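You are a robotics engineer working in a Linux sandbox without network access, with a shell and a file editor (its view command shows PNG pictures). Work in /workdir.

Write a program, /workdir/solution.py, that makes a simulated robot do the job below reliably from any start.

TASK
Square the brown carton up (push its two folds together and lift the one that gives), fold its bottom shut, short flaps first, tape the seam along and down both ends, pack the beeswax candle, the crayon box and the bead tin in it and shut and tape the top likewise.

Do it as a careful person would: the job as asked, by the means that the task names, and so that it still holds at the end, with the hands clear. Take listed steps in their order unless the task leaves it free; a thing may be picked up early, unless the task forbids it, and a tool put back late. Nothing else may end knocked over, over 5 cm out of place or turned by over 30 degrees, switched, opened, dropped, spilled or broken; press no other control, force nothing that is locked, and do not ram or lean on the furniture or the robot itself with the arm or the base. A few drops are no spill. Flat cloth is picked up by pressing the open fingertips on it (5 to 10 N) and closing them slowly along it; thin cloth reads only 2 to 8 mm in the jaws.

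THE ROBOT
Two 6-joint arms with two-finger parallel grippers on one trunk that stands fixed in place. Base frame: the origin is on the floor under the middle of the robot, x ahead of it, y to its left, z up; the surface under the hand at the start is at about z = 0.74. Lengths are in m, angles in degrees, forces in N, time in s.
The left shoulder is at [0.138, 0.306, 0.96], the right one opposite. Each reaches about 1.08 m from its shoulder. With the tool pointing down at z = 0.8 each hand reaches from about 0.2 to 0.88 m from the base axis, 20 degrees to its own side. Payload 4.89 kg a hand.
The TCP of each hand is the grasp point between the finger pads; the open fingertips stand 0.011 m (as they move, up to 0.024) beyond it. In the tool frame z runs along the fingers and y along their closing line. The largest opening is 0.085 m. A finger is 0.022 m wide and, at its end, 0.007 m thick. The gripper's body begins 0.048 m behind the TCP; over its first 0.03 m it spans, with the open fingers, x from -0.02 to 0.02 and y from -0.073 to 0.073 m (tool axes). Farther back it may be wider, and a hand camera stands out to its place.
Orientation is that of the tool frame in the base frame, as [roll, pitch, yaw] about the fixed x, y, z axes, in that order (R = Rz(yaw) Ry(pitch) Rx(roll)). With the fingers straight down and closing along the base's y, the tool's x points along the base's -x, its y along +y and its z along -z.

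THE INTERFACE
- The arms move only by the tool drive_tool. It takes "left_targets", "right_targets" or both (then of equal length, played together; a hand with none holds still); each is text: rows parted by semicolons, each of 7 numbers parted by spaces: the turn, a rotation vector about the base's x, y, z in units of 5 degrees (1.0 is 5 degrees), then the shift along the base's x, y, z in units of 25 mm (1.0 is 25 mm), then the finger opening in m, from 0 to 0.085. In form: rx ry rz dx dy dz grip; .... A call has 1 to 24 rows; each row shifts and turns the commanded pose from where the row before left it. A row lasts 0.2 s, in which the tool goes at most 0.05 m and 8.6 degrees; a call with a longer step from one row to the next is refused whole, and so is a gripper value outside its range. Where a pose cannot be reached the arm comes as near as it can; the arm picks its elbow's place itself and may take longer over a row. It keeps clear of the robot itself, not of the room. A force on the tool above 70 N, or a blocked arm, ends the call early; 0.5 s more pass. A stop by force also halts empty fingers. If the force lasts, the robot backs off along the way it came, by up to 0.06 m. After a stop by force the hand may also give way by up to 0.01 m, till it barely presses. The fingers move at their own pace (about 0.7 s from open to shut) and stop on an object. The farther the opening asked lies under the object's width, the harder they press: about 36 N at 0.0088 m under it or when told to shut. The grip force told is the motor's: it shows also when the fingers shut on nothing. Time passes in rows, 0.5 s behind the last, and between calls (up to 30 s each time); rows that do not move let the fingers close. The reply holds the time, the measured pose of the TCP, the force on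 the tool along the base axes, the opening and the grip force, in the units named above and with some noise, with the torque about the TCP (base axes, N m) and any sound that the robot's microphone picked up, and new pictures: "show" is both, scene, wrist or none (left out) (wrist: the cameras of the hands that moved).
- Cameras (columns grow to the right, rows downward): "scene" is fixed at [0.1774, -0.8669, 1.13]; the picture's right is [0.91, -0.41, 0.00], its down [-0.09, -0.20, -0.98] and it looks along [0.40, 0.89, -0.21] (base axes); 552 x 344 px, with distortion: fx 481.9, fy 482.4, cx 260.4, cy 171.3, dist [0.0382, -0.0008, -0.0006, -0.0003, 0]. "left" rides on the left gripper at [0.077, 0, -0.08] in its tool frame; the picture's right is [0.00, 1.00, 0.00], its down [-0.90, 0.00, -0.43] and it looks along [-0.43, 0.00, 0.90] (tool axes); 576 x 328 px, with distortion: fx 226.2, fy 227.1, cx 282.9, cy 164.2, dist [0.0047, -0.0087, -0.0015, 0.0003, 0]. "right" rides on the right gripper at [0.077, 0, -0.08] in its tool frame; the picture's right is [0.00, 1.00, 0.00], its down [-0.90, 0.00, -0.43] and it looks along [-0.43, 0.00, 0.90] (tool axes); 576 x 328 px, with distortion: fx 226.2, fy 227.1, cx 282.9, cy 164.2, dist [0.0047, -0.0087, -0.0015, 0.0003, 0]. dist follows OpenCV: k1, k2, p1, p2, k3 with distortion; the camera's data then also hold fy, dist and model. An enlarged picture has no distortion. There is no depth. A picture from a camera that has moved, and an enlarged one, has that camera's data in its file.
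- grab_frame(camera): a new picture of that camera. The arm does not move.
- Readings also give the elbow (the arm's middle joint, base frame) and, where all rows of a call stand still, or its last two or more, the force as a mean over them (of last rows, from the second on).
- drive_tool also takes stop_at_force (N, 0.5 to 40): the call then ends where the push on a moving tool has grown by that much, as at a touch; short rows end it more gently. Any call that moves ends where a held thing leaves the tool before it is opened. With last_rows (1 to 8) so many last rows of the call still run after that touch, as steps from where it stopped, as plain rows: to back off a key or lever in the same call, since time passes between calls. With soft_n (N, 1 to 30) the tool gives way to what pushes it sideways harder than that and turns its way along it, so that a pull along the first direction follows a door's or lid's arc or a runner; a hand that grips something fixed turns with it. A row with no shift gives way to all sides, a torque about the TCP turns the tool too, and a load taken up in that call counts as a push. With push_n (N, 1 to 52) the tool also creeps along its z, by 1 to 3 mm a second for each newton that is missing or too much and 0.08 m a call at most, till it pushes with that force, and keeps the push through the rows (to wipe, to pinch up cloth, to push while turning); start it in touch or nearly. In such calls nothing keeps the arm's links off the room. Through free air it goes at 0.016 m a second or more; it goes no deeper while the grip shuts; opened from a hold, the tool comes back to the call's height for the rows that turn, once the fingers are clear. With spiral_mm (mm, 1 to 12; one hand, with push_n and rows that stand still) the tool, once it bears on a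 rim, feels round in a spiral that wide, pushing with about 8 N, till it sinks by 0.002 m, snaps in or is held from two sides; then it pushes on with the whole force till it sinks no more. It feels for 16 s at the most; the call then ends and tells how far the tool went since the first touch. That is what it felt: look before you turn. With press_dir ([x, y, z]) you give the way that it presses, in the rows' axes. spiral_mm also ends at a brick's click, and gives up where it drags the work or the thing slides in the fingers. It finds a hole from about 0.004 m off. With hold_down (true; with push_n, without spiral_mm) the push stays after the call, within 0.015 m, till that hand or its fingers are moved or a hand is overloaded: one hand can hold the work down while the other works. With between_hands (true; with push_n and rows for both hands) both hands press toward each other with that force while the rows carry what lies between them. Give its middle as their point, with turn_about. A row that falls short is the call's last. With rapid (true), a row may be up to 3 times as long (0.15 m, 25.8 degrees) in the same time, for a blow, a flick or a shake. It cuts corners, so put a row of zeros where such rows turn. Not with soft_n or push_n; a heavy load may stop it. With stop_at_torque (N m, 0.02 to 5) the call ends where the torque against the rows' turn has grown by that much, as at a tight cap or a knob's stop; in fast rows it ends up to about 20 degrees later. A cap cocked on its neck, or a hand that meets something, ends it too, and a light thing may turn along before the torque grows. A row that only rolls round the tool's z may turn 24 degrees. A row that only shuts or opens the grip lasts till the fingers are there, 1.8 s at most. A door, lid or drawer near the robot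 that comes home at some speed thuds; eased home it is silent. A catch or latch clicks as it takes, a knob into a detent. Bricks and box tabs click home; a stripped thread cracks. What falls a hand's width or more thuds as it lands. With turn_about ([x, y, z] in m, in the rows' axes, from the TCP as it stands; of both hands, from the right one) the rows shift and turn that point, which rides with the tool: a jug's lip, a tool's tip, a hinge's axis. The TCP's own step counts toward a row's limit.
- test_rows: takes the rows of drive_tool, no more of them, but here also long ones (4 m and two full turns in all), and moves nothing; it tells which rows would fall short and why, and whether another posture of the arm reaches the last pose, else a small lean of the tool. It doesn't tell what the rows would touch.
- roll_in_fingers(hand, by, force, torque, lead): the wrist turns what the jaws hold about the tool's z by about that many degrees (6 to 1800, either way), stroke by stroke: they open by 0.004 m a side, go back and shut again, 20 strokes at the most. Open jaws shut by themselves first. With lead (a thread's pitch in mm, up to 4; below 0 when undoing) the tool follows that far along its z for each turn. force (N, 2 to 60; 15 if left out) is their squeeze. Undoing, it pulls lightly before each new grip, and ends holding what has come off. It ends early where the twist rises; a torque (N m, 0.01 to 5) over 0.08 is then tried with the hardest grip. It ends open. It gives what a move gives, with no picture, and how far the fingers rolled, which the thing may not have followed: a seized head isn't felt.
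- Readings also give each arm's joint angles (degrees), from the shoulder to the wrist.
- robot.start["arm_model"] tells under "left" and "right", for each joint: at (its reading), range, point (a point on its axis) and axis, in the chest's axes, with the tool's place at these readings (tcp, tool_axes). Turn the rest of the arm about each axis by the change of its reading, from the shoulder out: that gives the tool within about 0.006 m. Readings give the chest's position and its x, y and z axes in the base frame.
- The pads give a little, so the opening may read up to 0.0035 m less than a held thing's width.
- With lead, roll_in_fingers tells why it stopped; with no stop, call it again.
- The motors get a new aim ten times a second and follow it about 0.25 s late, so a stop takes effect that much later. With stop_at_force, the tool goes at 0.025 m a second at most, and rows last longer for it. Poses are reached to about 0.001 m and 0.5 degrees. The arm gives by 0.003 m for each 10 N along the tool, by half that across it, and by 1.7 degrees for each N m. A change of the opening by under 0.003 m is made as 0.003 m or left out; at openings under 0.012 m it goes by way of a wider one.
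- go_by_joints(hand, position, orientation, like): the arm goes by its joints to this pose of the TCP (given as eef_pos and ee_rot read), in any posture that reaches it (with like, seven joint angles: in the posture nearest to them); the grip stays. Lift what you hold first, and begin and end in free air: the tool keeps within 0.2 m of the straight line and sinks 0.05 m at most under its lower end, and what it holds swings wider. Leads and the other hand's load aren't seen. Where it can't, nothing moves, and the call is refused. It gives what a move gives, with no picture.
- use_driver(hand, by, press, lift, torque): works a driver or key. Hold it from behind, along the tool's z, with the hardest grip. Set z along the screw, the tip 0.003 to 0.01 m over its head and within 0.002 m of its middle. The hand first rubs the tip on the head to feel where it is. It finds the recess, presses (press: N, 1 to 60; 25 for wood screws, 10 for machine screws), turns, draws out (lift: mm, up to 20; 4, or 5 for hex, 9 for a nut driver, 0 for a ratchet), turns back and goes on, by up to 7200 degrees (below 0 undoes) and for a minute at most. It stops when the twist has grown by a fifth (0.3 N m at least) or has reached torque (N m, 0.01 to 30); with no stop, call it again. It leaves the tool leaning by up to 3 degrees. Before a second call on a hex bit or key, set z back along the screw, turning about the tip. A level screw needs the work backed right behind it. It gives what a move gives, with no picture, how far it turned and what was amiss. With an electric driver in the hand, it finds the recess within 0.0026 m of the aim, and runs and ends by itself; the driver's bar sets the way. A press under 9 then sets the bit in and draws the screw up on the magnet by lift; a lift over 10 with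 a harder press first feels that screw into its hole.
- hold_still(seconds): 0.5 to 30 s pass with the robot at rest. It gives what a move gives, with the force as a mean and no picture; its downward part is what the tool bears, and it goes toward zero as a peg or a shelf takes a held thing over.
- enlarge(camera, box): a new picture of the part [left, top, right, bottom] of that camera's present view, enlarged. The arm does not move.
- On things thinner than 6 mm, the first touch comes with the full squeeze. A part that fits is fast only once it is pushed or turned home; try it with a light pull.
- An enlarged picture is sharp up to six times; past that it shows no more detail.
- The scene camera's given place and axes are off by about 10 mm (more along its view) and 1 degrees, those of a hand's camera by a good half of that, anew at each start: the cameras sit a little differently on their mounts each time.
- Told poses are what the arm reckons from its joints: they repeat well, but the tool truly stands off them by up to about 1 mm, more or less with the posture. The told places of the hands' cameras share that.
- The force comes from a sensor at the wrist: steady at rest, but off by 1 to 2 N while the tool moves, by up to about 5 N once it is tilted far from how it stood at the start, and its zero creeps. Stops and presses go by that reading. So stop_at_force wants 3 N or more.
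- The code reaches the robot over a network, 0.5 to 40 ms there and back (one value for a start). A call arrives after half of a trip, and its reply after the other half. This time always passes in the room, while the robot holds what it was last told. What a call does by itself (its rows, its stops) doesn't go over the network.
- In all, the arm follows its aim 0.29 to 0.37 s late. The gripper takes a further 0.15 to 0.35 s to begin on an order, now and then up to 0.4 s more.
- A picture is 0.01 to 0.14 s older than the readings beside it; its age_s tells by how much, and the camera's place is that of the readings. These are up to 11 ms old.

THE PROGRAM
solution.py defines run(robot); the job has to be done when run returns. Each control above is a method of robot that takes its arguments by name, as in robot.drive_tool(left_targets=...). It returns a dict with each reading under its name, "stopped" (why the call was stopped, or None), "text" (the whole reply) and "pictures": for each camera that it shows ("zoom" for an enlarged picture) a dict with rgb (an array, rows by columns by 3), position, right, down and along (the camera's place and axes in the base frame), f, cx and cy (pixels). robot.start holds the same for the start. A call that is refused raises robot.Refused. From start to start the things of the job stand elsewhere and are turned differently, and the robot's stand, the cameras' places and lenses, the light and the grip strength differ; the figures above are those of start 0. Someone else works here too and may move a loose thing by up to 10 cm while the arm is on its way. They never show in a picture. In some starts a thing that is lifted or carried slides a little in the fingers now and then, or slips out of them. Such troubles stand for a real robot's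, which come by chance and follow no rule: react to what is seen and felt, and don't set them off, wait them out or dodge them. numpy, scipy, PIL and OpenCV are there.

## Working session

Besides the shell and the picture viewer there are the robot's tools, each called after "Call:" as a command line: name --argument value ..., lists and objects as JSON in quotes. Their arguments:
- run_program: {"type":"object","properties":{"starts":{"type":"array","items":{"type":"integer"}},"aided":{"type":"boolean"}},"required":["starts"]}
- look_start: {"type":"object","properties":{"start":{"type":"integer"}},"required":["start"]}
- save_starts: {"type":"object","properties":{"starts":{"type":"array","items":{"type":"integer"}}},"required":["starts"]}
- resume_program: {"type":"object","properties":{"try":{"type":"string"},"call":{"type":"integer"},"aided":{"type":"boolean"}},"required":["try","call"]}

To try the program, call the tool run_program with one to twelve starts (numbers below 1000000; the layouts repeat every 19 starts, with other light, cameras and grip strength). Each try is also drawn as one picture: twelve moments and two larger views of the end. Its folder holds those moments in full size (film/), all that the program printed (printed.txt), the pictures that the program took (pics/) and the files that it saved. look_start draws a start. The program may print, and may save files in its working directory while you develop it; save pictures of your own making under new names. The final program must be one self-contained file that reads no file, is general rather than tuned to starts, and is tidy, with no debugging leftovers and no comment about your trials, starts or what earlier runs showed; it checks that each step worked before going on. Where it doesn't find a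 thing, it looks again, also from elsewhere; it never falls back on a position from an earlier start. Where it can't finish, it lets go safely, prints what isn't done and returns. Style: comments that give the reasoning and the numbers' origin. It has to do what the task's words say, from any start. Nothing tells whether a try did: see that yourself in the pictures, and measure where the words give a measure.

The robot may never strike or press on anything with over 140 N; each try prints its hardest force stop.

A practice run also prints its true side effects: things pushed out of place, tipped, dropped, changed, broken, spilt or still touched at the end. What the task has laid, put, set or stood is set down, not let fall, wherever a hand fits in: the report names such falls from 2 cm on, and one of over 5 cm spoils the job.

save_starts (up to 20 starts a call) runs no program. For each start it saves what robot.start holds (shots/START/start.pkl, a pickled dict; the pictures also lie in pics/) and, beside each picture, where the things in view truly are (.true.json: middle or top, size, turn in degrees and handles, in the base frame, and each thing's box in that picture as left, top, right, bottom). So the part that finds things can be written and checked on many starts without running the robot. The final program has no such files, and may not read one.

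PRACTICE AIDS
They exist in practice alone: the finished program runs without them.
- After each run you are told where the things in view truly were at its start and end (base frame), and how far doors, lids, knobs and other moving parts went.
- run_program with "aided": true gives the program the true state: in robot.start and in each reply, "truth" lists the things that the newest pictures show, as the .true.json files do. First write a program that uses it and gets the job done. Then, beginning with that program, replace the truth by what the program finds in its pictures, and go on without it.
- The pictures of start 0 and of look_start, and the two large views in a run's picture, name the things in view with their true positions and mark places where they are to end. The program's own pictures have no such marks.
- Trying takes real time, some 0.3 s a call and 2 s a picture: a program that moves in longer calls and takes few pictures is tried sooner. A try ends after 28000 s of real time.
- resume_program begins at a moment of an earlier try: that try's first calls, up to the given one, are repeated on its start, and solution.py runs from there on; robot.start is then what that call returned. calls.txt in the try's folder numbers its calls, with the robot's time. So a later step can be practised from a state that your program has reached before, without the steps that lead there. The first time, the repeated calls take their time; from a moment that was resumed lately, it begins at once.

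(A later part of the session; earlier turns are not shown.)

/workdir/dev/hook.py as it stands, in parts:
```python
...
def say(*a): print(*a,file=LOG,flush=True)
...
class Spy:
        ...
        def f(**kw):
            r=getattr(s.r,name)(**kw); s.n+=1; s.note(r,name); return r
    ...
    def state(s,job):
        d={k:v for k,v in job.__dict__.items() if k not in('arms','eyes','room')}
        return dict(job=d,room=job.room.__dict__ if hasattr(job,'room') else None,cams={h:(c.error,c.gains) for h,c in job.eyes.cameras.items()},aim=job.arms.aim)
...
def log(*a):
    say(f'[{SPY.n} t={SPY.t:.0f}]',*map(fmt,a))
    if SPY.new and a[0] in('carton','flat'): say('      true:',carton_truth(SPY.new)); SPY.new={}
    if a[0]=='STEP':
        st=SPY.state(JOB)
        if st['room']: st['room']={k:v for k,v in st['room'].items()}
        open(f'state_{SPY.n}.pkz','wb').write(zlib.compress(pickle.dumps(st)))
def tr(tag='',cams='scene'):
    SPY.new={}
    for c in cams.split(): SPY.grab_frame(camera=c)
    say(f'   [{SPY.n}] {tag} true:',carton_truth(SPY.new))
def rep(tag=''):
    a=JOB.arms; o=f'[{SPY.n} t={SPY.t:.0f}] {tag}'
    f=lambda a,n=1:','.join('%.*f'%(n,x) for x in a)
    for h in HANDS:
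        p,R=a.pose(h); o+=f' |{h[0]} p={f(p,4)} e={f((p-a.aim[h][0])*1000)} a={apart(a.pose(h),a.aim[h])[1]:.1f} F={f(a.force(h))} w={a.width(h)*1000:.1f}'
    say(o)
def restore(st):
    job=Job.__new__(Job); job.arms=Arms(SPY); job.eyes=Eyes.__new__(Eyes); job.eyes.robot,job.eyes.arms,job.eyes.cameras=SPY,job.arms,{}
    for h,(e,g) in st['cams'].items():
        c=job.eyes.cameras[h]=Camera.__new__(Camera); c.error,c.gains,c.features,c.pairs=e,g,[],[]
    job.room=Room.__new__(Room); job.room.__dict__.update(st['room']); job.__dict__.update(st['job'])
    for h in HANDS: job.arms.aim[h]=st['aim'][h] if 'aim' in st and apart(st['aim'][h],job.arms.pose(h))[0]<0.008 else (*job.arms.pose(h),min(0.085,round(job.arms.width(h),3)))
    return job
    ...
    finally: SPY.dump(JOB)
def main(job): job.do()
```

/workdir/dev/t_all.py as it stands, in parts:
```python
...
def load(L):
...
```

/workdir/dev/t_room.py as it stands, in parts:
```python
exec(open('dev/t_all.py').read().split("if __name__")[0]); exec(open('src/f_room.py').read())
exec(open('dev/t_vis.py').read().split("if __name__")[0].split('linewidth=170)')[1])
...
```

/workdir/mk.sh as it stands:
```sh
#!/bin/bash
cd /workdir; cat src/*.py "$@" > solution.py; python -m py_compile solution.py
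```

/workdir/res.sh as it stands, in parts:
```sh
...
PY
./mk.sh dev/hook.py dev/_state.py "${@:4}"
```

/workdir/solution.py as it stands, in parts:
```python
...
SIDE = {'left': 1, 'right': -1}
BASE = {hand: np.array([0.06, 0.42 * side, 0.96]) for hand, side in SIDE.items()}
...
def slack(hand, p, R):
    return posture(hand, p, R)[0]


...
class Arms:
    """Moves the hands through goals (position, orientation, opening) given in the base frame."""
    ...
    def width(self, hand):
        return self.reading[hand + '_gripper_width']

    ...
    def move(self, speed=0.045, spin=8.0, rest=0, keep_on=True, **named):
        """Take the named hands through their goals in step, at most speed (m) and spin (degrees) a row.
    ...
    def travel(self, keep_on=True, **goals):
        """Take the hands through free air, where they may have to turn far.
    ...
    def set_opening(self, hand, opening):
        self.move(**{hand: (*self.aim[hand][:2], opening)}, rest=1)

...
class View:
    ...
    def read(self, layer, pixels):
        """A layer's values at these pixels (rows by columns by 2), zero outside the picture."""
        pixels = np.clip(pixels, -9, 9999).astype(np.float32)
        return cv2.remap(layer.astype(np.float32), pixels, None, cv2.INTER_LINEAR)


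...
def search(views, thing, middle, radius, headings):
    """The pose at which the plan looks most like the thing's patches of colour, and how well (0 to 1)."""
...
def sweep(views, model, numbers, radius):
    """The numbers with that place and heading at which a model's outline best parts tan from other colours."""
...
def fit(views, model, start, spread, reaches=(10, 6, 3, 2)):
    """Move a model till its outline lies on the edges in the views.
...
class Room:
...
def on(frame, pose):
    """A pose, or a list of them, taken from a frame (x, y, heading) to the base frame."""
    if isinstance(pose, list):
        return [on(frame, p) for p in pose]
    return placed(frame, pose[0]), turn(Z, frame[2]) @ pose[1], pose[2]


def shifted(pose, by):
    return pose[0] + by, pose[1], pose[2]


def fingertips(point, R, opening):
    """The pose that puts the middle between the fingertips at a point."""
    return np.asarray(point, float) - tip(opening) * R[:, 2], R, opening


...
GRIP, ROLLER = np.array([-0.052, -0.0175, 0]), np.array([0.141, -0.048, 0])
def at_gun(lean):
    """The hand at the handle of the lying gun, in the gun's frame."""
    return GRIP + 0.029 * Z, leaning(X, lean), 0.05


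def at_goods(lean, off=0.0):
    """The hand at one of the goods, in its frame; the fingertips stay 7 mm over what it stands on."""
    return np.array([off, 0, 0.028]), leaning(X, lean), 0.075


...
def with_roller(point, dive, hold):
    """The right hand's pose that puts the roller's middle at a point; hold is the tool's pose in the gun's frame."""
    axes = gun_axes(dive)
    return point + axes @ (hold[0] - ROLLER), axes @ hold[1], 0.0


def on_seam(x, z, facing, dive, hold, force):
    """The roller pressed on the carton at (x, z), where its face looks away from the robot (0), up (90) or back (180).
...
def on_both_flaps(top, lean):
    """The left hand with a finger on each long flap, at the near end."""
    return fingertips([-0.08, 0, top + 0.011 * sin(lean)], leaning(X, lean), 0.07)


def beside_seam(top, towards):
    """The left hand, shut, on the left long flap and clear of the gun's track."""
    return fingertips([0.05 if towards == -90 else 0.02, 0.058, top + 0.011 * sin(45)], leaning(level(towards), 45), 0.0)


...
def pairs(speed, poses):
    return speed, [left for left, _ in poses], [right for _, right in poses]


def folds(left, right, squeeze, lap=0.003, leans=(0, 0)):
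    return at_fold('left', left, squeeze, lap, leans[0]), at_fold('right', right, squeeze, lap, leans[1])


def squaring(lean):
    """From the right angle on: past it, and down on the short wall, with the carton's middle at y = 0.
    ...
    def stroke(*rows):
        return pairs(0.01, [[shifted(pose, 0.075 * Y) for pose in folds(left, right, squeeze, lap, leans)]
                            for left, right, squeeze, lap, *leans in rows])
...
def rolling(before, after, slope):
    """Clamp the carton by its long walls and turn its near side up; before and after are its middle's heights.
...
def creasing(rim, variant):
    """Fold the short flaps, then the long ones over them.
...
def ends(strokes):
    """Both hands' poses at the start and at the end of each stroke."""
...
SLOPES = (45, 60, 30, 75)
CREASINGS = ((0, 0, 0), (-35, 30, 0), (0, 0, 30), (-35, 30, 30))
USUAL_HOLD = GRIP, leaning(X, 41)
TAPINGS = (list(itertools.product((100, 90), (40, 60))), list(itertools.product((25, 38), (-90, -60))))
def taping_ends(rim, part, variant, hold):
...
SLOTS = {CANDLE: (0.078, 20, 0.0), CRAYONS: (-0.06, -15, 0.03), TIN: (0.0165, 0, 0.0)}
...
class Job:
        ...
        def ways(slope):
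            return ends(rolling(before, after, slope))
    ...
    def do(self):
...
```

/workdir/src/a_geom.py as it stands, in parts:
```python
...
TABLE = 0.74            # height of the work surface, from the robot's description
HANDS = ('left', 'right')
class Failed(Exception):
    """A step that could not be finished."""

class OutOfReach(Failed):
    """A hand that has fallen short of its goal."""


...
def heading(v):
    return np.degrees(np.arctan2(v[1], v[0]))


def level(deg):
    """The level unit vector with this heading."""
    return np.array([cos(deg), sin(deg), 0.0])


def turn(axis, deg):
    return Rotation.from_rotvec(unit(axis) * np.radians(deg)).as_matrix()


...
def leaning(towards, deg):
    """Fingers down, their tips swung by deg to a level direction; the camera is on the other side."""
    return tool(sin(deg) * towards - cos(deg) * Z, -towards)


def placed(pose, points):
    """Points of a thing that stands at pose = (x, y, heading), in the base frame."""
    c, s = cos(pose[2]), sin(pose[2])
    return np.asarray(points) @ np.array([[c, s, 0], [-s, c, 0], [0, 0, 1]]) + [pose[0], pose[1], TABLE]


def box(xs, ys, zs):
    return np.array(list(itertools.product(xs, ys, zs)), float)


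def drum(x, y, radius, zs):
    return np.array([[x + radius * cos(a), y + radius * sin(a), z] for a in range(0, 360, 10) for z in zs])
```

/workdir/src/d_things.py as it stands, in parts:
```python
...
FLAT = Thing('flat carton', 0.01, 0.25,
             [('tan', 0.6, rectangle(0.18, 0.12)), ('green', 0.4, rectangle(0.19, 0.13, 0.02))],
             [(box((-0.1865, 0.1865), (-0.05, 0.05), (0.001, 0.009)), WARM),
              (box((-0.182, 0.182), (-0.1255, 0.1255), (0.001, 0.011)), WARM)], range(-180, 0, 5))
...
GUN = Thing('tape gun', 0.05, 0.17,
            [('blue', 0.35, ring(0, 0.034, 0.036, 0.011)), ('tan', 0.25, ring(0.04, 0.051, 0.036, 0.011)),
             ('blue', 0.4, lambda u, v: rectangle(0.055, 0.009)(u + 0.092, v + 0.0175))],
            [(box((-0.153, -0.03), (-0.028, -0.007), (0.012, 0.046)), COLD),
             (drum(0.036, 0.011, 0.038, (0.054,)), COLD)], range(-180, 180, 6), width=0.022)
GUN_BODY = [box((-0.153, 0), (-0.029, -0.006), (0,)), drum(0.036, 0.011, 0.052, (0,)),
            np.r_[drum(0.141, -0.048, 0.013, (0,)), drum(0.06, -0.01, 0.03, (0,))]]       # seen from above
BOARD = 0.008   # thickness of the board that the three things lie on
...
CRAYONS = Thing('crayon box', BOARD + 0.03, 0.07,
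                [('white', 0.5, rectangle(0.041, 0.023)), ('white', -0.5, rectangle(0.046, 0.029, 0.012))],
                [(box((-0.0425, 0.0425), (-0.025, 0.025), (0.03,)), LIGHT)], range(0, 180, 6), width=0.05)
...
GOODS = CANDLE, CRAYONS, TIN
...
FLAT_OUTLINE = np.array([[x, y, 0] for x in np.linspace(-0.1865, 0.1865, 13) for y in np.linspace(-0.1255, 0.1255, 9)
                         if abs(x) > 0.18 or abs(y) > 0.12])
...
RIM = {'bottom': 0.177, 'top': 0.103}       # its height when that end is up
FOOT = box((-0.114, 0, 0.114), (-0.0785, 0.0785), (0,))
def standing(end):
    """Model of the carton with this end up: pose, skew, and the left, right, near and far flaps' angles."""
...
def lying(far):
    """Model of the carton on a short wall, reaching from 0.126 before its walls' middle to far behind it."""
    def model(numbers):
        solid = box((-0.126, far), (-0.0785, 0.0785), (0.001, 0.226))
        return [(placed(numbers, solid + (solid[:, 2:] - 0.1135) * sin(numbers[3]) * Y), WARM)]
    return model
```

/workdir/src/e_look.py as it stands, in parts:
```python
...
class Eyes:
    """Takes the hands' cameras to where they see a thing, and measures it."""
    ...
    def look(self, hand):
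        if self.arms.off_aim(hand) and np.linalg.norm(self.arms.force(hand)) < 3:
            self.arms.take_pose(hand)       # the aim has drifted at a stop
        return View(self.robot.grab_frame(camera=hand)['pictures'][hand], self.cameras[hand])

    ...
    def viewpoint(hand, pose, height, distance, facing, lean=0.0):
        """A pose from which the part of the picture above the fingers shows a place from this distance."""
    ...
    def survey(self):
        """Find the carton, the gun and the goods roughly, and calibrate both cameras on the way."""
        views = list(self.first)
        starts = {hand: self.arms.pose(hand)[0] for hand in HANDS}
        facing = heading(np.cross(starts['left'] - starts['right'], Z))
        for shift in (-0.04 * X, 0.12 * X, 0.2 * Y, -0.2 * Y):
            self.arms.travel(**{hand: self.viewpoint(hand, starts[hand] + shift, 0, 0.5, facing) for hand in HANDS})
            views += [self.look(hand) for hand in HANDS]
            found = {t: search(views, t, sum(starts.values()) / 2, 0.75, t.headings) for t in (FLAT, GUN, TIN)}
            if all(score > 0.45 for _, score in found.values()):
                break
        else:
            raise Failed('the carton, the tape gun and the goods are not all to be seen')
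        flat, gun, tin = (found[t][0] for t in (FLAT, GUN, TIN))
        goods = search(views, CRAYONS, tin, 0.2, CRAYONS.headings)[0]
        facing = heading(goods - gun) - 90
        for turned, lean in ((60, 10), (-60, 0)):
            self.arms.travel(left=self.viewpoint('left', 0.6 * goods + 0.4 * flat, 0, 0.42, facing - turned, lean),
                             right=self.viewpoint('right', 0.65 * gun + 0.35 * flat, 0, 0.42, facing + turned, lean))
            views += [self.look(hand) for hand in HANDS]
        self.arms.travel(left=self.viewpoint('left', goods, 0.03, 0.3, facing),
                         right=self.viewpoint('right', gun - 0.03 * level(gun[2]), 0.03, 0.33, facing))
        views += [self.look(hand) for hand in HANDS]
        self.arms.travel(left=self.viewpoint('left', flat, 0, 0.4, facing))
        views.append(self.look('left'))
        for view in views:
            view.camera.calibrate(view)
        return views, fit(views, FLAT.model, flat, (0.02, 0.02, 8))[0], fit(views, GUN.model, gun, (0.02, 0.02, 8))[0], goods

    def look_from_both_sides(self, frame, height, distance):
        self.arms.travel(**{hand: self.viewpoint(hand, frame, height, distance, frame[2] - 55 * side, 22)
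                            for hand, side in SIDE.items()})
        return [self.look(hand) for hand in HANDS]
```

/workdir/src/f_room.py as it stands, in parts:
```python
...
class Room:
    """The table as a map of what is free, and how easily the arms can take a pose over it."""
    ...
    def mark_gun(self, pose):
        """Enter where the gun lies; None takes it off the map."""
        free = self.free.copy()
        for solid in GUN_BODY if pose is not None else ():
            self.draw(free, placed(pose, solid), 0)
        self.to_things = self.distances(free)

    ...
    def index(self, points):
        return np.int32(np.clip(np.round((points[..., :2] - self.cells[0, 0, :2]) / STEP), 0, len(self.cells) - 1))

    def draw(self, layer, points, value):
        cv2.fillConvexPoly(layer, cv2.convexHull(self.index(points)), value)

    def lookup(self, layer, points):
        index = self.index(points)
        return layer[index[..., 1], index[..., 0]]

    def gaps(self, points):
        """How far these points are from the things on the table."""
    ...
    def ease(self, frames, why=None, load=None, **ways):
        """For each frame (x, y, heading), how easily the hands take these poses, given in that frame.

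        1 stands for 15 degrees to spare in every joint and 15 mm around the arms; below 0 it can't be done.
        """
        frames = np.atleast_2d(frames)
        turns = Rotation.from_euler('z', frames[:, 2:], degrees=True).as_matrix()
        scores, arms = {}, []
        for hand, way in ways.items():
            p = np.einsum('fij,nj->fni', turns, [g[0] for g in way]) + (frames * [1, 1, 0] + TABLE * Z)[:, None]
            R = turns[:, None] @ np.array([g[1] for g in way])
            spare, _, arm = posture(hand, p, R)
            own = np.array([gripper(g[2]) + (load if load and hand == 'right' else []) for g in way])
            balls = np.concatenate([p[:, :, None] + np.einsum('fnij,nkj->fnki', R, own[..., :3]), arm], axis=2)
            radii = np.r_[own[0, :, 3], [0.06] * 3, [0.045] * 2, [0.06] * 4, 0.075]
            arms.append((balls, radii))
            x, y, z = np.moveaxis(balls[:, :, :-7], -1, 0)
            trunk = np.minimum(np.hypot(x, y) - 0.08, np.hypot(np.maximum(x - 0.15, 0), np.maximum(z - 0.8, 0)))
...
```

```bash
cd /workdir && python - <<'EOF'
s=open('src/e_look.py').read()
s=s.replace('''        return views, fit(views, FLAT.model, flat, (0.02, 0.02, 8))[0], fit(views, GUN.model, gun, (0.02, 0.02, 8))[0], goods
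''','''        places = {FLAT: flat, GUN: gun}
        places.update({thing: np.r_[search(views, thing, goods, 0.2, thing.headings)[0], BOARD] for thing in GOODS})
        return views, {thing: self.measure(views, thing, place)[0] for thing, place in places.items()}

    @staticmethod
    def measure(views, thing, near):
        """A thing's place, if it is within some 15 mm of this one, and whether it is truly there."""
        place, confirmed, _ = fit(views, thing.model, near, (0.02, 0.02, 8, 0.005)[:len(near)], (16, 10, 6, 3, 2))
        log('measure', thing.name, place, place - near, confirmed)
        return place, confirmed > 0.5

    def locate(self, thing, hand, near):
        """Find a thing that has been moved: from above its last place, then from all around that."""
        for shift in (0 * X, -0.1 * X, 0.12 * X, 0.25 * Y, -0.25 * Y):
            spot = near[:3] + shift
            self.arms.travel(**{hand: self.viewpoint(hand, spot, 0, 0.48, heading(spot - BASE[hand]))})
            views = [self.look(hand)]
            rough, score = search(views, thing, spot, 0.25, thing.headings)
            log('locate', thing.name, rough, score)
            if score > 0.45:
                return self.measure(views, thing, np.r_[rough, near[3:]])[0]
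        raise Failed(f'the {thing.name} is not to be seen')
''')
s=s.replace('''    def look_from_both_sides(self, frame, height, distance):
        self.arms.travel(**{hand: self.viewpoint(hand, frame, height, distance, frame[2] - 55 * side, 22)
                            for hand, side in SIDE.items()})
        return [self.look(hand) for hand in HANDS]
''','''    def look_aslant(self, frame, height, hands=HANDS):
        """Pictures of a place from its left and its right near corner."""
        self.arms.travel(**{hand: self.viewpoint(hand, frame, height, 0.43, frame[2] - 55 * SIDE[hand], 22) for hand in hands})
        return [self.look(hand) for hand in hands]
''')
open('src/e_look.py','w').write(s.rstrip()+'\n')
EOF
cat > src/i_job.py <<'EOF'


# ---------------------------------------------------------------- handling

class Worker:
    """What the steps of the job are made of: strokes in a frame, presses, picking up and setting down."""
    HIGH = 0.3      # the hands travel this high over the table: the carton stands up to 0.252

    def __init__(self, robot):
        self.arms = Arms(robot)
        self.eyes = Eyes(robot, self.arms)
        self.room, self.places, self.site, self.carton = None, {}, None, None

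    def easiest(self, frame, variants, ways):
        """The first variant of a step that the arms take with ease, or else the easiest."""
        return max(variants, key=lambda variant: min(1, *self.room.ease(frame, **ways(variant))))

    def play(self, frame, strokes, rest=0):
        for speed, *poses in strokes:
            self.arms.move(speed, rest=rest, **{hand: on(frame, way) for hand, way in zip(HANDS, poses) if way})

    def come_to(self, frame, stroke):
        """Take both hands through free air to where a stroke begins."""
        self.arms.travel(**{hand: on(frame, way[0]) for hand, way in zip(HANDS, stroke[1:]) if way})

    def park(self, *hands):
        """Take hands well aside from the site."""
        sides = {hand: level(heading(self.site - BASE[hand]) + 50 * SIDE[hand]) for hand in hands}
        self.arms.travel(**{hand: (BASE[hand] + 0.47 * out + 0.15 * Z, leaning(out, 0), 0.085) for hand, out in sides.items()})

    def idle(self):
        """The force readings while nothing is touched; the sensors' zero creeps and changes with the tilt."""
        return {hand: self.arms.force(hand) for hand in HANDS}

    def push(self, hand, idle, direction):
        return (idle[hand] - self.arms.force(hand)) @ direction

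    def bear(self, force, first, idle, direction, **poses):
        """Make hands push in a direction with this force.

        poses[hand](f) is the pose that would push with f if all stood exactly where it was seen.
        Returns the f that it really takes for each hand.
        """
        told = dict.fromkeys(poses, first)
        for _ in range(7):
            self.arms.move(0.004, rest=2, **{hand: poses[hand](told[hand]) for hand in poses})
            missing = {hand: force - self.push(hand, idle, direction) for hand in poses}
            log('bear', force, told, missing)
            told = {hand: told[hand] + np.clip(missing[hand], -10, 10) for hand in poses}
            if all(abs(m) < 0.7 + 0.1 * force for m in missing.values()):
                return told
        raise Missed('a hand does not meet the carton where it was seen')

    def holds(self, hand):
        return self.arms.width(hand) > self.arms.aim[hand][2] + 0.002

    def above(self, pose):
        return shifted(pose, (TABLE + self.HIGH - pose[0][2]) * Z)

    def rise(self, hand):
        return self.arms.rise(hand, max(TABLE + self.HIGH - self.arms.aim[hand][0][2], 0), keep_on=not self.holds(hand))

    def grip(self, thing, hand, grasp, opening):
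        """Grip a thing; grasp(place) is the hand's pose for it. It is measured again from close by.

        If it is not where it was, or is missed, it is sought anew and the result is False.
        """
        def short_of(pose, by):
            return pose[0] + by * Z - 0.4 * by * pose[1][:, 2], pose[1], pose[2]

        known = self.places[thing]
        hover = (*short_of(grasp(known), 0.065)[:2], 0.085)
        self.arms.travel(**{hand: self.above(hover)})
        self.arms.move(0.035, **{hand: hover})
        place, there = self.eyes.measure([self.eyes.look(hand)], thing, known)
        if there:
            self.places[thing], goal = place, grasp(place)
            self.arms.move(0.02, **{hand: short_of(goal, 0.04)})
            if not self.arms.move(0.005, **{hand: goal}, stop_at_force=6):
                self.arms.set_opening(hand, opening)
                log('gripped', thing.name, self.arms.width(hand))
                if abs(self.arms.width(hand) - thing.width) < 0.004:
                    return True
                self.arms.set_opening(hand, goal[2])
            self.arms.move(0.02, **{hand: short_of(goal, 0.065)})
        self.rise(hand)
        self.places[thing] = self.eyes.locate(thing, hand, known)
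        return False

    def lower(self, hand, goal, force):
        """Let the hand down till what it holds rests, 12 mm past the goal at most; returns how far above it that is."""
        self.arms.move(0.005, keep_on=False, stop_at_force=force, **{hand: shifted(goal, -0.012 * Z)})
        log('lowered', self.arms.pose(hand)[0] - goal[0])
        return self.arms.pose(hand)[0][2] - goal[0][2]


# ---------------------------------------------------------------- the job

class Job(Worker):

    # -- choosing the place to work

    def look_around(self):
        views, self.places = self.eyes.survey()
        self.room = Room(views, self.places[FLAT], self.places[GUN])
        self.site = self.choose_site()

    def choose_site(self):
        """The carton's place and heading at which the hardest of all steps is easiest."""
        sites = box(np.arange(-0.2, 0.21, 0.01), np.arange(-0.2, 0.21, 0.02), range(-50, 31, 10)) + self.places[FLAT] * [1, 1, 0]
        feet = all_placed(sites, FOOT)
        ease = np.minimum(self.room.lookup(self.room.to_edge, feet) / 0.02, self.room.gaps(feet) / 0.03).min(axis=1)
        sites, ease = sites[ease > 0.45], np.minimum(ease[ease > 0.45], 1.6)
        steps = [[taping_ends(rim, part, v, USUAL_HOLD) for v in variants] for rim in RIM.values() for part, variants in enumerate(TAPINGS)]
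        steps += [[ends(rolling(*heights, slope)) for slope in SLOPES] for heights in ((0.1135, 0.0555), (0.12, 0.12))]
        steps += [[ends(squaring(lean)) for lean in (0, 30)]]
        steps += [[ends(creasing(rim, variant)) for variant in CREASINGS] for rim in RIM.values()]
        for variants in steps:
            ease = np.minimum(ease, np.max([self.room.ease(sites, **ways) for ways in variants], axis=0))
            keep = ease >= min(0.4, ease.max() - 0.6)
            sites, ease = sites[keep], ease[keep]
        log('site ease', ease.max(), len(sites), sites[np.argmax(ease - np.abs(sites[:, 2]) / 50)])
        return sites[np.argmax(ease - np.abs(sites[:, 2]) / 50)]

    # -- squaring

    def find_flat(self):
        """Measure the flat carton; returns its frame, with x along its folds."""
        near = self.places[FLAT]
        views = self.eyes.look_aslant(near + [0, 0, 90], 0)
        rough = search(views, FLAT, near, 0.2, near[2] + np.arange(-45, 46, 5))[0]
        self.places[FLAT], there = self.eyes.measure(views, FLAT, rough)
        log('flat', self.places[FLAT])
        if not there:
            raise Failed('the flat carton is not to be seen')
        return self.places[FLAT] + [0, 0, 90]

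    def place_for_flat(self, here):
        """Where the flat carton has to lie so that the fingers get at both folds; None if it lies well."""
        frames = np.r_[[here], self.site + box(np.arange(-0.08, 0.121, 0.01), np.arange(-0.12, 0.121, 0.005), range(-25, 26, 5))]
        first, *later = (all_placed(here + share * (frames - here), FLAT_OUTLINE @ turn(Z, 90)) for share in (0, 0.33, 0.66, 1))
        keep = self.room.gaps(np.concatenate(later, axis=1)).min(axis=1) >= min(self.room.gaps(first).min(), 0.005) - 0.001
        keep &= self.room.lookup(self.room.to_edge, later[-1]).min(axis=1) > -0.05
        frames = np.r_[[here], frames[keep]]
        _, left, right = pairs(0, [[shifted(pose, -0.035 * Y) for pose in folds(angle, 0, -0.004)] for angle in (0, 25)])
        ease = self.room.ease(frames, left=left, right=right)
        ease[0] -= max(abs(here[2] - self.site[2]) - 25, 0) / 5       # in the air it is turned by 30 degrees at most
        far = sum(np.linalg.norm((frames - end) * [1, 1, 0.002], axis=1) for end in (here, self.site))
        best = np.argmax(np.minimum(ease, 1.2) - 2 * far)
        log('drag', here, frames[best], ease[0], ease[best])
        return frames[best] if ease[0] < 0.5 and ease[best] > ease[0] + 0.2 else None

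    def drag(self, here, goal):
        """Slide the flat carton with a shut hand pressed on either half of it."""
        def hands(variant, height):
            x, y, lean = variant
            return {hand: [fingertips([x, y * side, height], leaning(level(-55 * side), lean), 0.0)] for hand, side in SIDE.items()}

        def pressing(hand, frame):          # the carton is 11 mm thick there, and the arm gives 0.4 mm a newton
            return lambda force: on(frame, hands(variant, 0.0125 - 0.0004 * force)[hand][0])

        variant = self.easiest([here, goal], list(itertools.product((0, -0.04), (0.14, 0.11), (15, 45))), lambda v: hands(v, 0.011))
        self.come_to(here, (0, *hands(variant, 0.1).values()))
        self.play(here, [(0.045, *hands(variant, 0.03).values())], rest=2)
        told = self.bear(6, 3, self.idle(), -Z, **{hand: pressing(hand, here) for hand in HANDS})
        self.arms.move(0.008, 2, **{hand: [pressing(hand, f)(told[hand]) for f in np.linspace(here, goal, 9)] for hand in HANDS})
        self.places[FLAT] = goal - [0, 0, 90]
        self.play(goal, [(0.02, *hands(variant, 0.1).values())])

    def square(self):
        """Push the two folds together, lift the left one, which gives, and bend the walls past the right angle."""
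        here = self.find_flat()
        for _ in range(3):
            goal = self.place_for_flat(here)
            if goal is None:
                break
            self.drag(here, goal)
            here = self.find_flat()
        # The hinge between the two lower walls lies 0.035 right of the middle; it ends 0.075 left of the site.
        start, end = here - 0.035 * level(here[2] + 90), self.site + 0.075 * level(self.site[2] + 90)
        down = pairs(0.04, [[shifted(p, rise * Z) for p in folds(0, 0, -0.007)] for rise in (0.12, 0.02)])
        self.come_to(start, down)
        self.play(start, [down, pairs(0.01, [folds(0, 0, -0.007)])], rest=2)
        idle = self.idle()
        self.play(start, [pairs(0.004, [folds(0, 0, 0.0085)])], rest=2)
        log('squeeze', [self.push(hand, idle, -side * level(start[2] + 90)) for hand, side in SIDE.items()])
        self.play(start, [pairs(0.01, [folds(angle, 0, squeeze) for angle, squeeze in (
            (1, 0.0085), (2, 0.0085), (3, 0.0085), (4, 0.008), (6, 0.008), (10, 0.007), (15, 0.006), (20, 0.005))])], rest=2)
        log('lifted', [self.push(hand, idle, -side * level(start[2] + 90)) for hand, side in SIDE.items()])
        rows = [on(start + (end - start) * share, list(folds(*row))) for share, *row in (
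            (0, 25, 5, 0.004), (0.1, 27, 15, 0.003, 0.005), (0.3, 29.5, 24, 0.0025, 0.007), (0.5, 32, 32, 0.002, 0.008),
            (0.7, 35, 35, 0.002, 0.009), (0.9, 38, 38, 0.002, 0.01), (1, 45, 45, 0.002, 0.01))]
        self.arms.move(0.012, left=[row[0] for row in rows], right=[row[1] for row in rows])
        self.play(self.site, squaring(self.easiest(self.site, (0, 30), lambda lean: ends(squaring(lean)))))
        self.carton = self.site + 0.03 * level(self.site[2] + 90)

    # -- the squared carton

    def find_carton(self, state, hands=HANDS, views=None):
        """Measure the carton where it is expected, or near there; returns the other numbers of its state's model."""
        model, height, numbers, spread = STATES[state]
        views = views or self.eyes.look_aslant(self.carton, height, hands)
        expected = np.r_[self.carton, numbers]
        fits = [fit(views, model, start, [0.015, 0.015, 5, *spread]) for start in (expected, sweep(views, model, expected, 0.12))]
        found, confirmed, doubt = max(fits, key=lambda f: f[1])
        log('carton', state, found, [round(f[1], 2) for f in fits], doubt)
        if confirmed < 0.3:
            raise Failed('the carton does not stand as it should')
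        self.carton = found[:3]
        return found[3:]

    def roll_over(self, before, after):
        slope = self.easiest([self.carton, self.site], SLOPES, lambda slope: ends(rolling(before, after, slope)))
        come, squeeze, roll, *leave = rolling(before, after, slope)
        self.come_to(self.carton, come)
        self.play(self.carton, [come], rest=2)
        idle = self.idle()
        self.play(self.carton, [squeeze], rest=2)
        log('clamp', slope, [self.push(hand, idle, -side * level(self.carton[2] + 90)) for hand, side in SIDE.items()])
        frames = np.linspace(self.carton, self.site, len(roll[1]))
        self.arms.move(roll[0], **{hand: list(map(on, frames, way)) for hand, way in zip(HANDS, roll[1:])})
        self.play(self.site, leave)
        self.carton = self.site

    def stand_up(self):
        self.find_carton('squared')
        self.roll_over(0.1135, 0.126)

    def turn_upright(self):
        self.find_carton('bottom shut')
        self.roll_over(0.126, 0.1135)
        self.find_carton('on its end')
        self.roll_over(0.1135, 0.0555)

    def fold(self, end):
        self.find_carton(end + ' open')
        *strokes, leave = creasing(RIM[end], self.easiest(self.carton, CREASINGS, lambda v: ends(creasing(RIM[end], v))))
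        self.come_to(self.carton, strokes[0])
        self.play(self.carton, strokes)
        pressed = self.idle()
        self.play(self.carton, [leave], rest=2)
        log('folded', [pressed[hand] - self.arms.force(hand) for hand in HANDS])

    # -- the tape gun

    def with_gun(self, place, hold):
        """The right hand's pose when the gun that it holds lies at this place."""
        return on(place, (hold[0] + 0.029 * Z, hold[1], 0.0))

    def slide_gun(self, goal):
        for _ in range(4):
            if self.grip(GUN, 'right', lambda place: on(place, at_gun(0)), 0.0):
                self.arms.move(0.008, 3, right=[self.with_gun(p, (GRIP, leaning(X, 0))) for p in np.linspace(self.places[GUN], goal, 5)])
                self.arms.set_opening('right', 0.05)
                self.rise('right')
                self.places[GUN] = goal
                return
        raise Failed('the tape gun could not be gripped')

    def place_for_gun(self):
        """The nearest place at which the slanted hand reaches the gun's handle."""
        moves = box(*[np.arange(-0.15, 0.151, 0.01)] * 2, range(-40, 41, 5))
        places = self.places[GUN] + moves
        body = all_placed(places, np.concatenate(GUN_BODY)[::3])
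        hands = [self.with_gun(place, USUAL_HOLD) for place in places]
        spare = slack('right', np.array([h[0] for h in hands]), np.array([h[1] for h in hands]))
        free = np.minimum(self.room.gaps(body), np.linalg.norm((body - self.site)[..., :2], axis=2) - 0.16).min(axis=1)
        good = (spare > 12) & (free > 0.01) & (self.room.lookup(self.room.to_edge, body).min(axis=1) > -0.03)
        return places[np.argmax(good - np.linalg.norm(moves * [1, 1, 0.002], axis=1))]

    def take_gun(self):
        self.room.mark_gun(None)
        for _ in range(5):
            if slack('right', *self.with_gun(self.places[GUN], USUAL_HOLD)[:2]) < 6:
                self.gun_home = self.places[GUN]
                self.slide_gun(self.place_for_gun())
            if self.grip(GUN, 'right', lambda place: on(place, at_gun(35)), 0.0):
                self.arms.rise('right', 0.03, 0.008)
                if not self.rise('right') and self.holds('right'):
                    return
        raise Failed('the tape gun could not be picked up')

    def put_gun_back(self):
        goal = self.with_gun(self.places[GUN], USUAL_HOLD)
        self.arms.travel(right=self.above(goal))
        self.arms.move(0.03, right=shifted(goal, 0.04 * Z))
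        self.lower('right', goal, 6)
        self.arms.set_opening('right', 0.05)
        self.arms.move(0.02, right=shifted(self.arms.aim['right'], -0.04 * goal[1][:, 2] + 0.01 * Z))
        self.arms.move(0.02, right=(shifted(self.arms.aim['right'], 0.03 * Z)[0], goal[1], 0.085))
        self.places[GUN], _ = self.eyes.measure([self.eyes.look('right')], GUN, self.places[GUN])
        self.room.mark_gun(self.places[GUN])
        self.rise('right')

    # -- taping

    def lay_tape(self, end, hold):
        frame, top, arms = self.carton, RIM[end] + 0.0045, self.arms
        (far_dive, lean), (near_dive, towards) = (
            self.easiest(frame, variants, lambda v: taping_ends(RIM[end], part, v, hold)) for part, variants in enumerate(TAPINGS))
        away = level(frame[2])

        def seam(x, z, facing, dive, force):
            return on(frame, on_seam(x, top + z, facing, dive, hold, force))

        def roller(x, z, dive, y=0.0):
            return on(frame, with_roller(np.array([x, y, top + z]), dive, hold))

        def pressing(pose):
            return lambda force: on(frame, shifted(pose, -0.00065 * force * Z))

        flaps, side = on_both_flaps(top, lean), beside_seam(top, towards)
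        arms.travel(left=on(frame, shifted(flaps, 0.11 * Z)))
        arms.move(0.03, rest=2, left=on(frame, shifted(flaps, 0.065 * Z)))
        idle = self.idle()
        arms.move(0.01, rest=2, left=pressing(flaps)(16))
        log('flaps pressed', self.push('left', idle, -Z), far_dive, lean, near_dive, towards)
        probe('pressed')
        arms.travel(right=self.above(roller(0.1, 0.05, 0)) if False else roller(0.135, 0.06, 75))
        arms.move(0.015, rest=2, right=[roller(0.14, 0.02, far_dive), roller(0.138, -0.06, far_dive)])
        probe('beside')
        idle = self.idle()
        force = self.bear(5, 3, idle, -away, right=lambda f: seam(0.114, -0.06, 0, far_dive, f))['right']
        arms.move(0.005, 3, right=[seam(0.114, -0.03, 0, far_dive, force), seam(0.114, -0.007, 0, far_dive - 5, force),
                                   seam(0.114, -0.006, 25, far_dive - 10, 4), seam(0.112, -0.004, 50, 78, 4),
                                   seam(0.109, -0.001, 70, 69, 5), seam(0.104, 0, 90, 60, 6)])
        force = self.bear(6, 6, idle, -Z, right=lambda f: seam(0.104, 0, 90, 60, f))['right']
        arms.move(0.006, rest=2, right=seam(0.045, 0, 90, 60, force))
        log('on top', self.push('right', idle, -Z))
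        probe('top')
        arms.move(0.015, left=[on(frame, shifted(flaps, 0.012 * Z)), on(frame, shifted(flaps, 0.05 * Z - 0.04 * X)),
                               on(frame, shifted(flaps, 0.07 * Z - 0.04 * X + 0.14 * Y))])
        arms.travel(left=on(frame, shifted(side, 0.05 * Z + 0.07 * Y)))
        arms.move(0.006, right=seam(-0.02, 0, 90, 50, force))
        arms.move(0.02, rest=2, left=on(frame, shifted(side, 0.02 * Z)))
        self.bear(13, 10, self.idle(), -Z, left=pressing(side))
        force = self.bear(6, force, idle, -Z, right=lambda f: seam(-0.03, 0, 90, 48, f))['right']
        arms.move(0.006, rest=2, right=[seam(-0.06, 0, 90, 42, force), seam(-0.104, 0, 90, near_dive + 4, force)])
        log('top end', self.push('right', idle, -Z))
        arms.move(0.005, rest=2, right=[roller(x, z, near_dive) for x, z in ((-0.114, 0.012), (-0.124, 0.007), (-0.132, -0.002), (-0.134, -0.009))])
        idle = self.idle()
        force = self.bear(6, 4, idle, away, right=lambda f: seam(-0.114, -0.009, 180, near_dive, f))['right']
        for z in (-0.03, -0.06):
            arms.move(0.005, right=seam(-0.114, z, 180, near_dive, force))
            force = self.bear(6, force, idle, away, right=lambda f: seam(-0.114, z, 180, near_dive, f))['right']
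        probe('near')
        arms.move(0.012, right=[roller(-0.15, -0.06, near_dive), roller(-0.18, -0.05, 50, -0.04), roller(-0.17, 0.0, 55, -0.12)])
        arms.move(0.015, left=on(frame, shifted(side, 0.04 * Z)), right=roller(-0.12, 0.06, 50, -0.16))

    def tape(self, end):
        self.find_carton(end + ' folded')
        self.take_gun()
        log('STEP gun')
        self.find_carton(end + ' folded', views=[self.eyes.look('left')])
        self.lay_tape(end, USUAL_HOLD)
        self.eyes.look_aslant(self.carton, 0.12, ['left'])
        self.put_gun_back()

    # -- packing

    def grasps(self, thing, leans, off):
        """The easiest way to take one of the goods where it lies, for each hand: (ease, lean, turn)."""
        place, best = self.places[thing], {}
        turns = np.array((0, 180) if thing is CRAYONS else range(-180, 180, 10))
        frames = place[:3] + turns[:, None] * Z
        for hand in HANDS:
            options = []
            for lean in leans:
                pose = at_goods(lean, off)
                ease = np.minimum(self.room.ease(frames, **{hand: [shifted(pose, h * Z) for h in (0.1, self.HIGH - 0.03)]}),
                                  [slack(hand, *on(frame, pose)[:2]) / 15 for frame in frames])
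                options.append((ease.max(), lean, turns[ease.argmax()]))
            best[hand] = max(options, key=lambda option: min(option[0], 1))
        return best

    def take(self, thing, hand, lean, turned, off):
        def grasp(place):
            return on(place[:3] + turned * Z, shifted(at_goods(lean, off), BOARD * (place[3] > BOARD / 2) * Z))
        return self.grip(thing, hand, grasp, thing.width - 0.006) and not self.rise(hand) and self.holds(hand)

    def bring_near(self, thing):
        """Fetch a thing that only a slanted hand reaches, and set it down on the table near the carton."""
        hand, (_, lean, turned) = max(self.grasps(thing, (20, 30, 40, 48), 0).items(), key=lambda item: min(item[1][0], 1))
        spots = self.carton + box(*[np.arange(-0.3, 0.31, 0.02)] * 2, range(-60, 61, 20))
        local = (spots - self.carton) @ turn(Z, self.carton[2])
        room = [np.hypot(*np.maximum(np.abs(local[:, :2]) - [0.114, 0.0785], 0).T) - 0.12,
                self.room.lookup(self.room.to_things, spots) - 0.06, self.room.lookup(self.room.to_edge, spots) - 0.05]
        spots = spots[np.min(room, axis=0) > 0]
        _, next_lean, off = SLOTS[thing]
        ease = np.minimum(self.room.ease(spots, **{hand: [at_goods(lean)]}),
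                          np.max([self.room.ease(spots, **{h: [at_goods(next_lean, off)]}) for h in self.packing_hands(thing)], axis=0))
        spot = spots[np.argmax(np.minimum(ease, 0.6) - np.linalg.norm((spots - self.places[thing][:3])[:, :2], axis=1))]
        log('bring near', thing.name, hand, lean, spot, ease.max())
        self.park(*(h for h in HANDS if h != hand))
        if self.take(thing, hand, lean, turned, 0):
            goal = (*on(spot, at_goods(lean))[:2], self.arms.aim[hand][2])
            self.arms.travel(**{hand: self.above(goal)})
            self.arms.move(0.03, **{hand: shifted(goal, 0.03 * Z)})
            self.lower(hand, goal, 3)
            self.arms.set_opening(hand, 0.075)
            self.rise(hand)
            self.places[thing] = np.r_[spot, 0]

    def packing_hands(self, thing):
        x, lean, off = SLOTS[thing]
        way = [shifted(at_goods(lean, off), x * X + h * Z) for h in (0, self.HIGH - 0.03)]
        ease = {hand: self.room.ease(self.carton, **{hand: way})[0] for hand in HANDS}
        return [hand for hand in HANDS if ease[hand] >= min(0.5, max(ease.values()))]

    def pack_one(self, thing):
        x, lean, off = SLOTS[thing]
        for _ in range(6):
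            grasps = self.grasps(thing, (lean,), off)
            hand = max(self.packing_hands(thing), key=lambda hand: min(grasps[hand][0], 1))
            if grasps[hand][0] < 0.4:
                self.bring_near(thing)
                continue
            self.park(*(h for h in HANDS if h != hand))
            if not self.take(thing, hand, lean, grasps[hand][2], off):
                continue

            def at(x, height):
                return (*on(self.carton, shifted(at_goods(lean, off), x * X + height * Z))[:2], thing.width - 0.006)

            entry = x - 0.015 * np.sign(x) * (abs(x) > 0.03)
            self.arms.travel(**{hand: self.above(at(entry, 0))})
            probe('carried', hand)
            self.arms.move(0.025, **{hand: [at(entry, 0.07), at(x, 0.06)]}, rest=1)
            self.lower(hand, at(x, 0.0075), 3)
            self.arms.set_opening(hand, thing.width + 0.008)
            self.arms.move(0.02, **{hand: [(*at(x, 0.06)[:2], thing.width + 0.008), (*at(entry, 0.07)[:2], thing.width + 0.008)]})
            self.rise(hand)
            self.arms.travel(**{hand: self.eyes.viewpoint(hand, self.carton, 0.05, 0.42, self.carton[2])})
            views = [self.eyes.look(hand)]
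            self.find_carton('top open', views=views)
            log('inside', thing.name, search(views, thing, self.carton + x * level(self.carton[2]), 0.03, self.carton[2:]))
            return
        raise Failed(f'the {thing.name} could not be packed')

    def pack(self):
        self.find_carton('top open')
        for thing in GOODS:
            self.pack_one(thing)

    def steps(self):
        return [('look', self.look_around), ('square', self.square), ('stand', self.stand_up),
                ('fold bottom', lambda: self.fold('bottom')), ('tape bottom', lambda: self.tape('bottom')),
                ('turn', self.turn_upright), ('pack', self.pack),
                ('fold top', lambda: self.fold('top')), ('tape top', lambda: self.tape('top')),
                ('end', lambda: self.find_carton('top shut'))]
EOF
python - <<'EOF'
def sub(f,a,b,n=1):
    s=open(f).read(); assert a in s,(f,a); open(f,'w').write(s.replace(a,b,n))
sub('src/a_geom.py','''class OutOfReach''','''class Missed(Failed):
    """A thing that was not felt where it was seen."""


class OutOfReach''')
sub('src/a_geom.py','''def box(''','''def all_placed(poses, points):
    """The same for many poses at once."""
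    turns = Rotation.from_euler('z', poses[:, 2:], degrees=True).as_matrix()
    return np.einsum('fij,nj->fni', turns, points) + (poses * [1, 1, 0] + TABLE * Z)[:, None]


def box(''')
sub('src/f_room.py','''        p = np.einsum('fij,nj->fni', turns, [g[0] for g in way]) + (frames * [1, 1, 0] + TABLE * Z)[:, None]''','''        p = all_placed(frames, [g[0] for g in way])''')
s=open('src/d_things.py').read()
s+='''

# For each state of the carton: its model, the height to look at, the model's further numbers, and their spread.
# Lying open it leans over by its own weight; folded long flaps spring back half way.
STATES = {'squared': (lying(0.126), 0.13, [16], [6]), 'on its end': (lying(0.0555), 0.13, [0], [2])}
for _end in RIM:
    STATES[_end + ' open'] = standing(_end), RIM[_end] - 0.02, [0, 0, 0, 0, 0], [3, 5, 5, 5, 5]
    STATES[_end + ' folded'] = standing(_end), RIM[_end] - 0.02, [0, 48, 46, 87, 87], [2, 6, 6, 1, 1]
    STATES[_end + ' shut'] = standing(_end), RIM[_end] - 0.02, [0, 90, 90, 90, 90], [2, 1, 1, 1, 1]
'''
open('src/d_things.py','w').write(s)
s=open('dev/hook.py').read()
s=s.replace("def main(job): job.do()",'''def gun_in_hand():
    t=SPY.new.get('blue tape gun')
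    if not t: return ''
    p,R=JOB.arms.pose('right'); T=USUAL_HOLD[1]@R.T; c=T@(np.array(t['centre'])-p)+GRIP; h=T@(np.array(t['handles'][0])-p)+GRIP
    return 'gun c=%s handle=%s roller_z=%.1f'%(np.round(c*1000,1),np.round(h*1000,1),1000*(c[2]+(c[2]-h[2])*1.5))
def probe(tag,hand=None):
    tr(tag,hand or 'scene'); say('      ',gun_in_hand() if not hand else {k:(v['centre'],v.get('tilt')) for k,v in SPY.new.items() if 'candle' in k or 'tin' in k or 'crayon' in k}); rep()
BEGIN=None; END=None
def main(job):
    steps=job.steps(); names=[n for n,_ in steps]
    for name,step in steps[names.index(BEGIN) if BEGIN else 0:]:
        if name==END: break
        if name!='look': log('STEP',name)
        step()''')
s=s.replace("if a[0]=='STEP':","if a[0].startswith('STEP'):")
s=s.replace("d={k:v for k,v in job.__dict__.items() if k not in('arms','eyes','room')}","d={k:v for k,v in job.__dict__.items() if k not in('arms','eyes','room')}; d['places']={t.name:p for t,p in job.places.items()}")
s=s.replace("job.__dict__.update(st['job'])","job.__dict__.update(st['job']); job.places={t:job.places[t.name] for t in (FLAT,GUN,*GOODS)}")
open('dev/hook.py','w').write(s)
EOF
./mk.sh dev/hook.py && python -m pyflakes solution.py 2>/dev/null | head; cat > /tmp/t5.py <<'EOF'
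import sys,os; os.chdir('/tmp'); sys.path.insert(0,'/workdir')
import solution as S
from solution import *
RO=pickle.load(open('/workdir/dev/rooms.pkl','rb')); sites=pickle.load(open('/workdir/dev/sites.pkl','rb'))
S.log=lambda *a:print(*map(fmt,a))
for L in (8,13,2):
    j=Job.__new__(Job); j.room=Room.__new__(Room); j.room.__dict__.update(RO[L][0]); T=RO[L][1]
    j.places={t:T[t.name] for t in (FLAT,GUN)}; j.places.update({t:np.r_[T[t.name],BOARD] for t in GOODS})
    j.site=j.carton=j.choose_site(); j.place_for_flat(j.places[FLAT]+[0,0,90])
    j.room.free=np.uint8(j.room.to_things>0)
    for s in GUN_BODY: j.room.draw(j.room.free,placed(j.places[GUN],(s[:,None]+drum(0,0,0.03,(0,))).reshape(-1,3)),1)
    j.room.mark_gun(None); t=time.time(); print(j.place_for_gun()-j.places[GUN],time.time()-t); j.room.mark_gun(j.places[GUN])
    j.park=lambda *a:0; j.take=lambda *a:False
    for t in GOODS: print(t.name,j.packing_hands(t),j.grasps(t,(SLOTS[t][1],),SLOTS[t][2]),j.grasps(t,(20,30,40,48),0)); j.bring_near(t)
EOF
python /tmp/t5.py | sed 's/np\.[a-z0-9]*//g' | cut -c1-330
```

```text
site ease -0.8271 10 [0.6751, -0.344, 0.0]
drag [0.5751, -0.424, -43.9271] [0.6151, -0.389, -20.0] -5.9131 1.3026
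[  0.03   0.   -20.  ] 0.5333719253540039
beeswax candle ['right'] {'left': ((-2.638089665097984), 20, (-40)), 'right': ((3.336574226779285), 20, (-40))} {'left': ((1.691346926126949), 48, (-40)), 'right': ((3.336574226779285), 20, (-40))}
bring near beeswax candle left 48 [0.7551, -0.144, -60.0] 0.4974
crayon box ['right'] {'left': ((-2.2845466205982556), -15, (0)), 'right': ((2.0670604281201395), -15, (0))} {'left': ((1.7861327460556031), 48, (180)), 'right': ((2.029392392763685), 20, (180))}
bring near crayon box left 48 [0.7751, -0.124, -40.0] 0.4974
bead tin ['right'] {'left': ((-5.799114240390688), 0, (-180)), 'right': ((-2.9367181233018007), 0, (-180))} {'left': ((1.0001458665514213), 40, (-30)), 'right': ((1.1591239977440528), 20, (20))}
bring near bead tin left 40 [0.8351, -0.044, -60.0] 1.6788
site ease 0.8992 24 [0.7471, -0.0893, 0.0]
drag [0.7471, -0.1493, -33.281] [0.7471, -0.1243, -20.0] -0.7906 1.6311
[0. 0. 0.] 0.5364258289337158
beeswax candle ['left', 'right'] {'left': ((-2.484524468826097), 20, (-20)), 'right': ((-3.601769811897968), 20, (30))} {'left': ((1.0506865987333436), 40, (-20)), 'right': ((0.5776763889736526), 48, (30))}
bring near beeswax candle left 40 [0.9071, 0.1307, -60.0] 1.6788
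crayon box ['right'] {'left': ((-1.9801080905487045), -15, (0)), 'right': ((-6.060929784970867), -15, (0))} {'left': ((1.2896448165303827), 40, (180)), 'right': ((-3.4158993122776145), 48, (180))}
bring near crayon box left 40 [0.8071, 0.1107, -60.0] 1.6788
bead tin ['right'] {'left': ((-4.800110645473025), 0, (-180)), 'right': ((-11.193973028580265), 0, (-180))} {'left': ((1.9188144074285016), 40, (-10)), 'right': ((-3.9465249511459244), 48, (30))}
bring near bead tin left 40 [0.8071, 0.1107, -60.0] 1.6788
site ease 1.5188 191 [0.6332, 0.0647, -10.0]
drag [0.6732, 0.0247, 22.6979] [0.6532, 0.0447, 5.0] -1.8569 1.4384
[0. 0. 0.] 0.6376919746398926
beeswax candle ['left', 'right'] {'left': ((3.336574226779285), 20, (-100)), 'right': ((-3.379705267041243), 20, (50))} {'left': ((3.336574226779285), 20, (-100)), 'right': ((0.8939274194940805), 48, (50))}
bring near beeswax candle left 20 [0.7532, 0.2647, 50.0] 4.4405
crayon box ['left', 'right'] {'left': ((3.3254979844557284), -15, (0)), 'right': ((-2.0880808192527796), -15, (180))} {'left': ((3.336574226779285), 20, (0)), 'right': ((1.0794275393598918), 48, (0))}
bring near crayon box left 20 [0.7732, 0.2447, -10.0] 3.4553
bead tin ['left', 'right'] {'left': ((3.311111111111114), 0, (-110)), 'right': ((-1.669724744198283), 0, (-180))} {'left': ((3.336574226779285), 20, (-100)), 'right': ((2.281139730713684), 20, (60))}
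bring near bead tin left 20 [0.7732, 0.2647, 50.0] 4.4405
```

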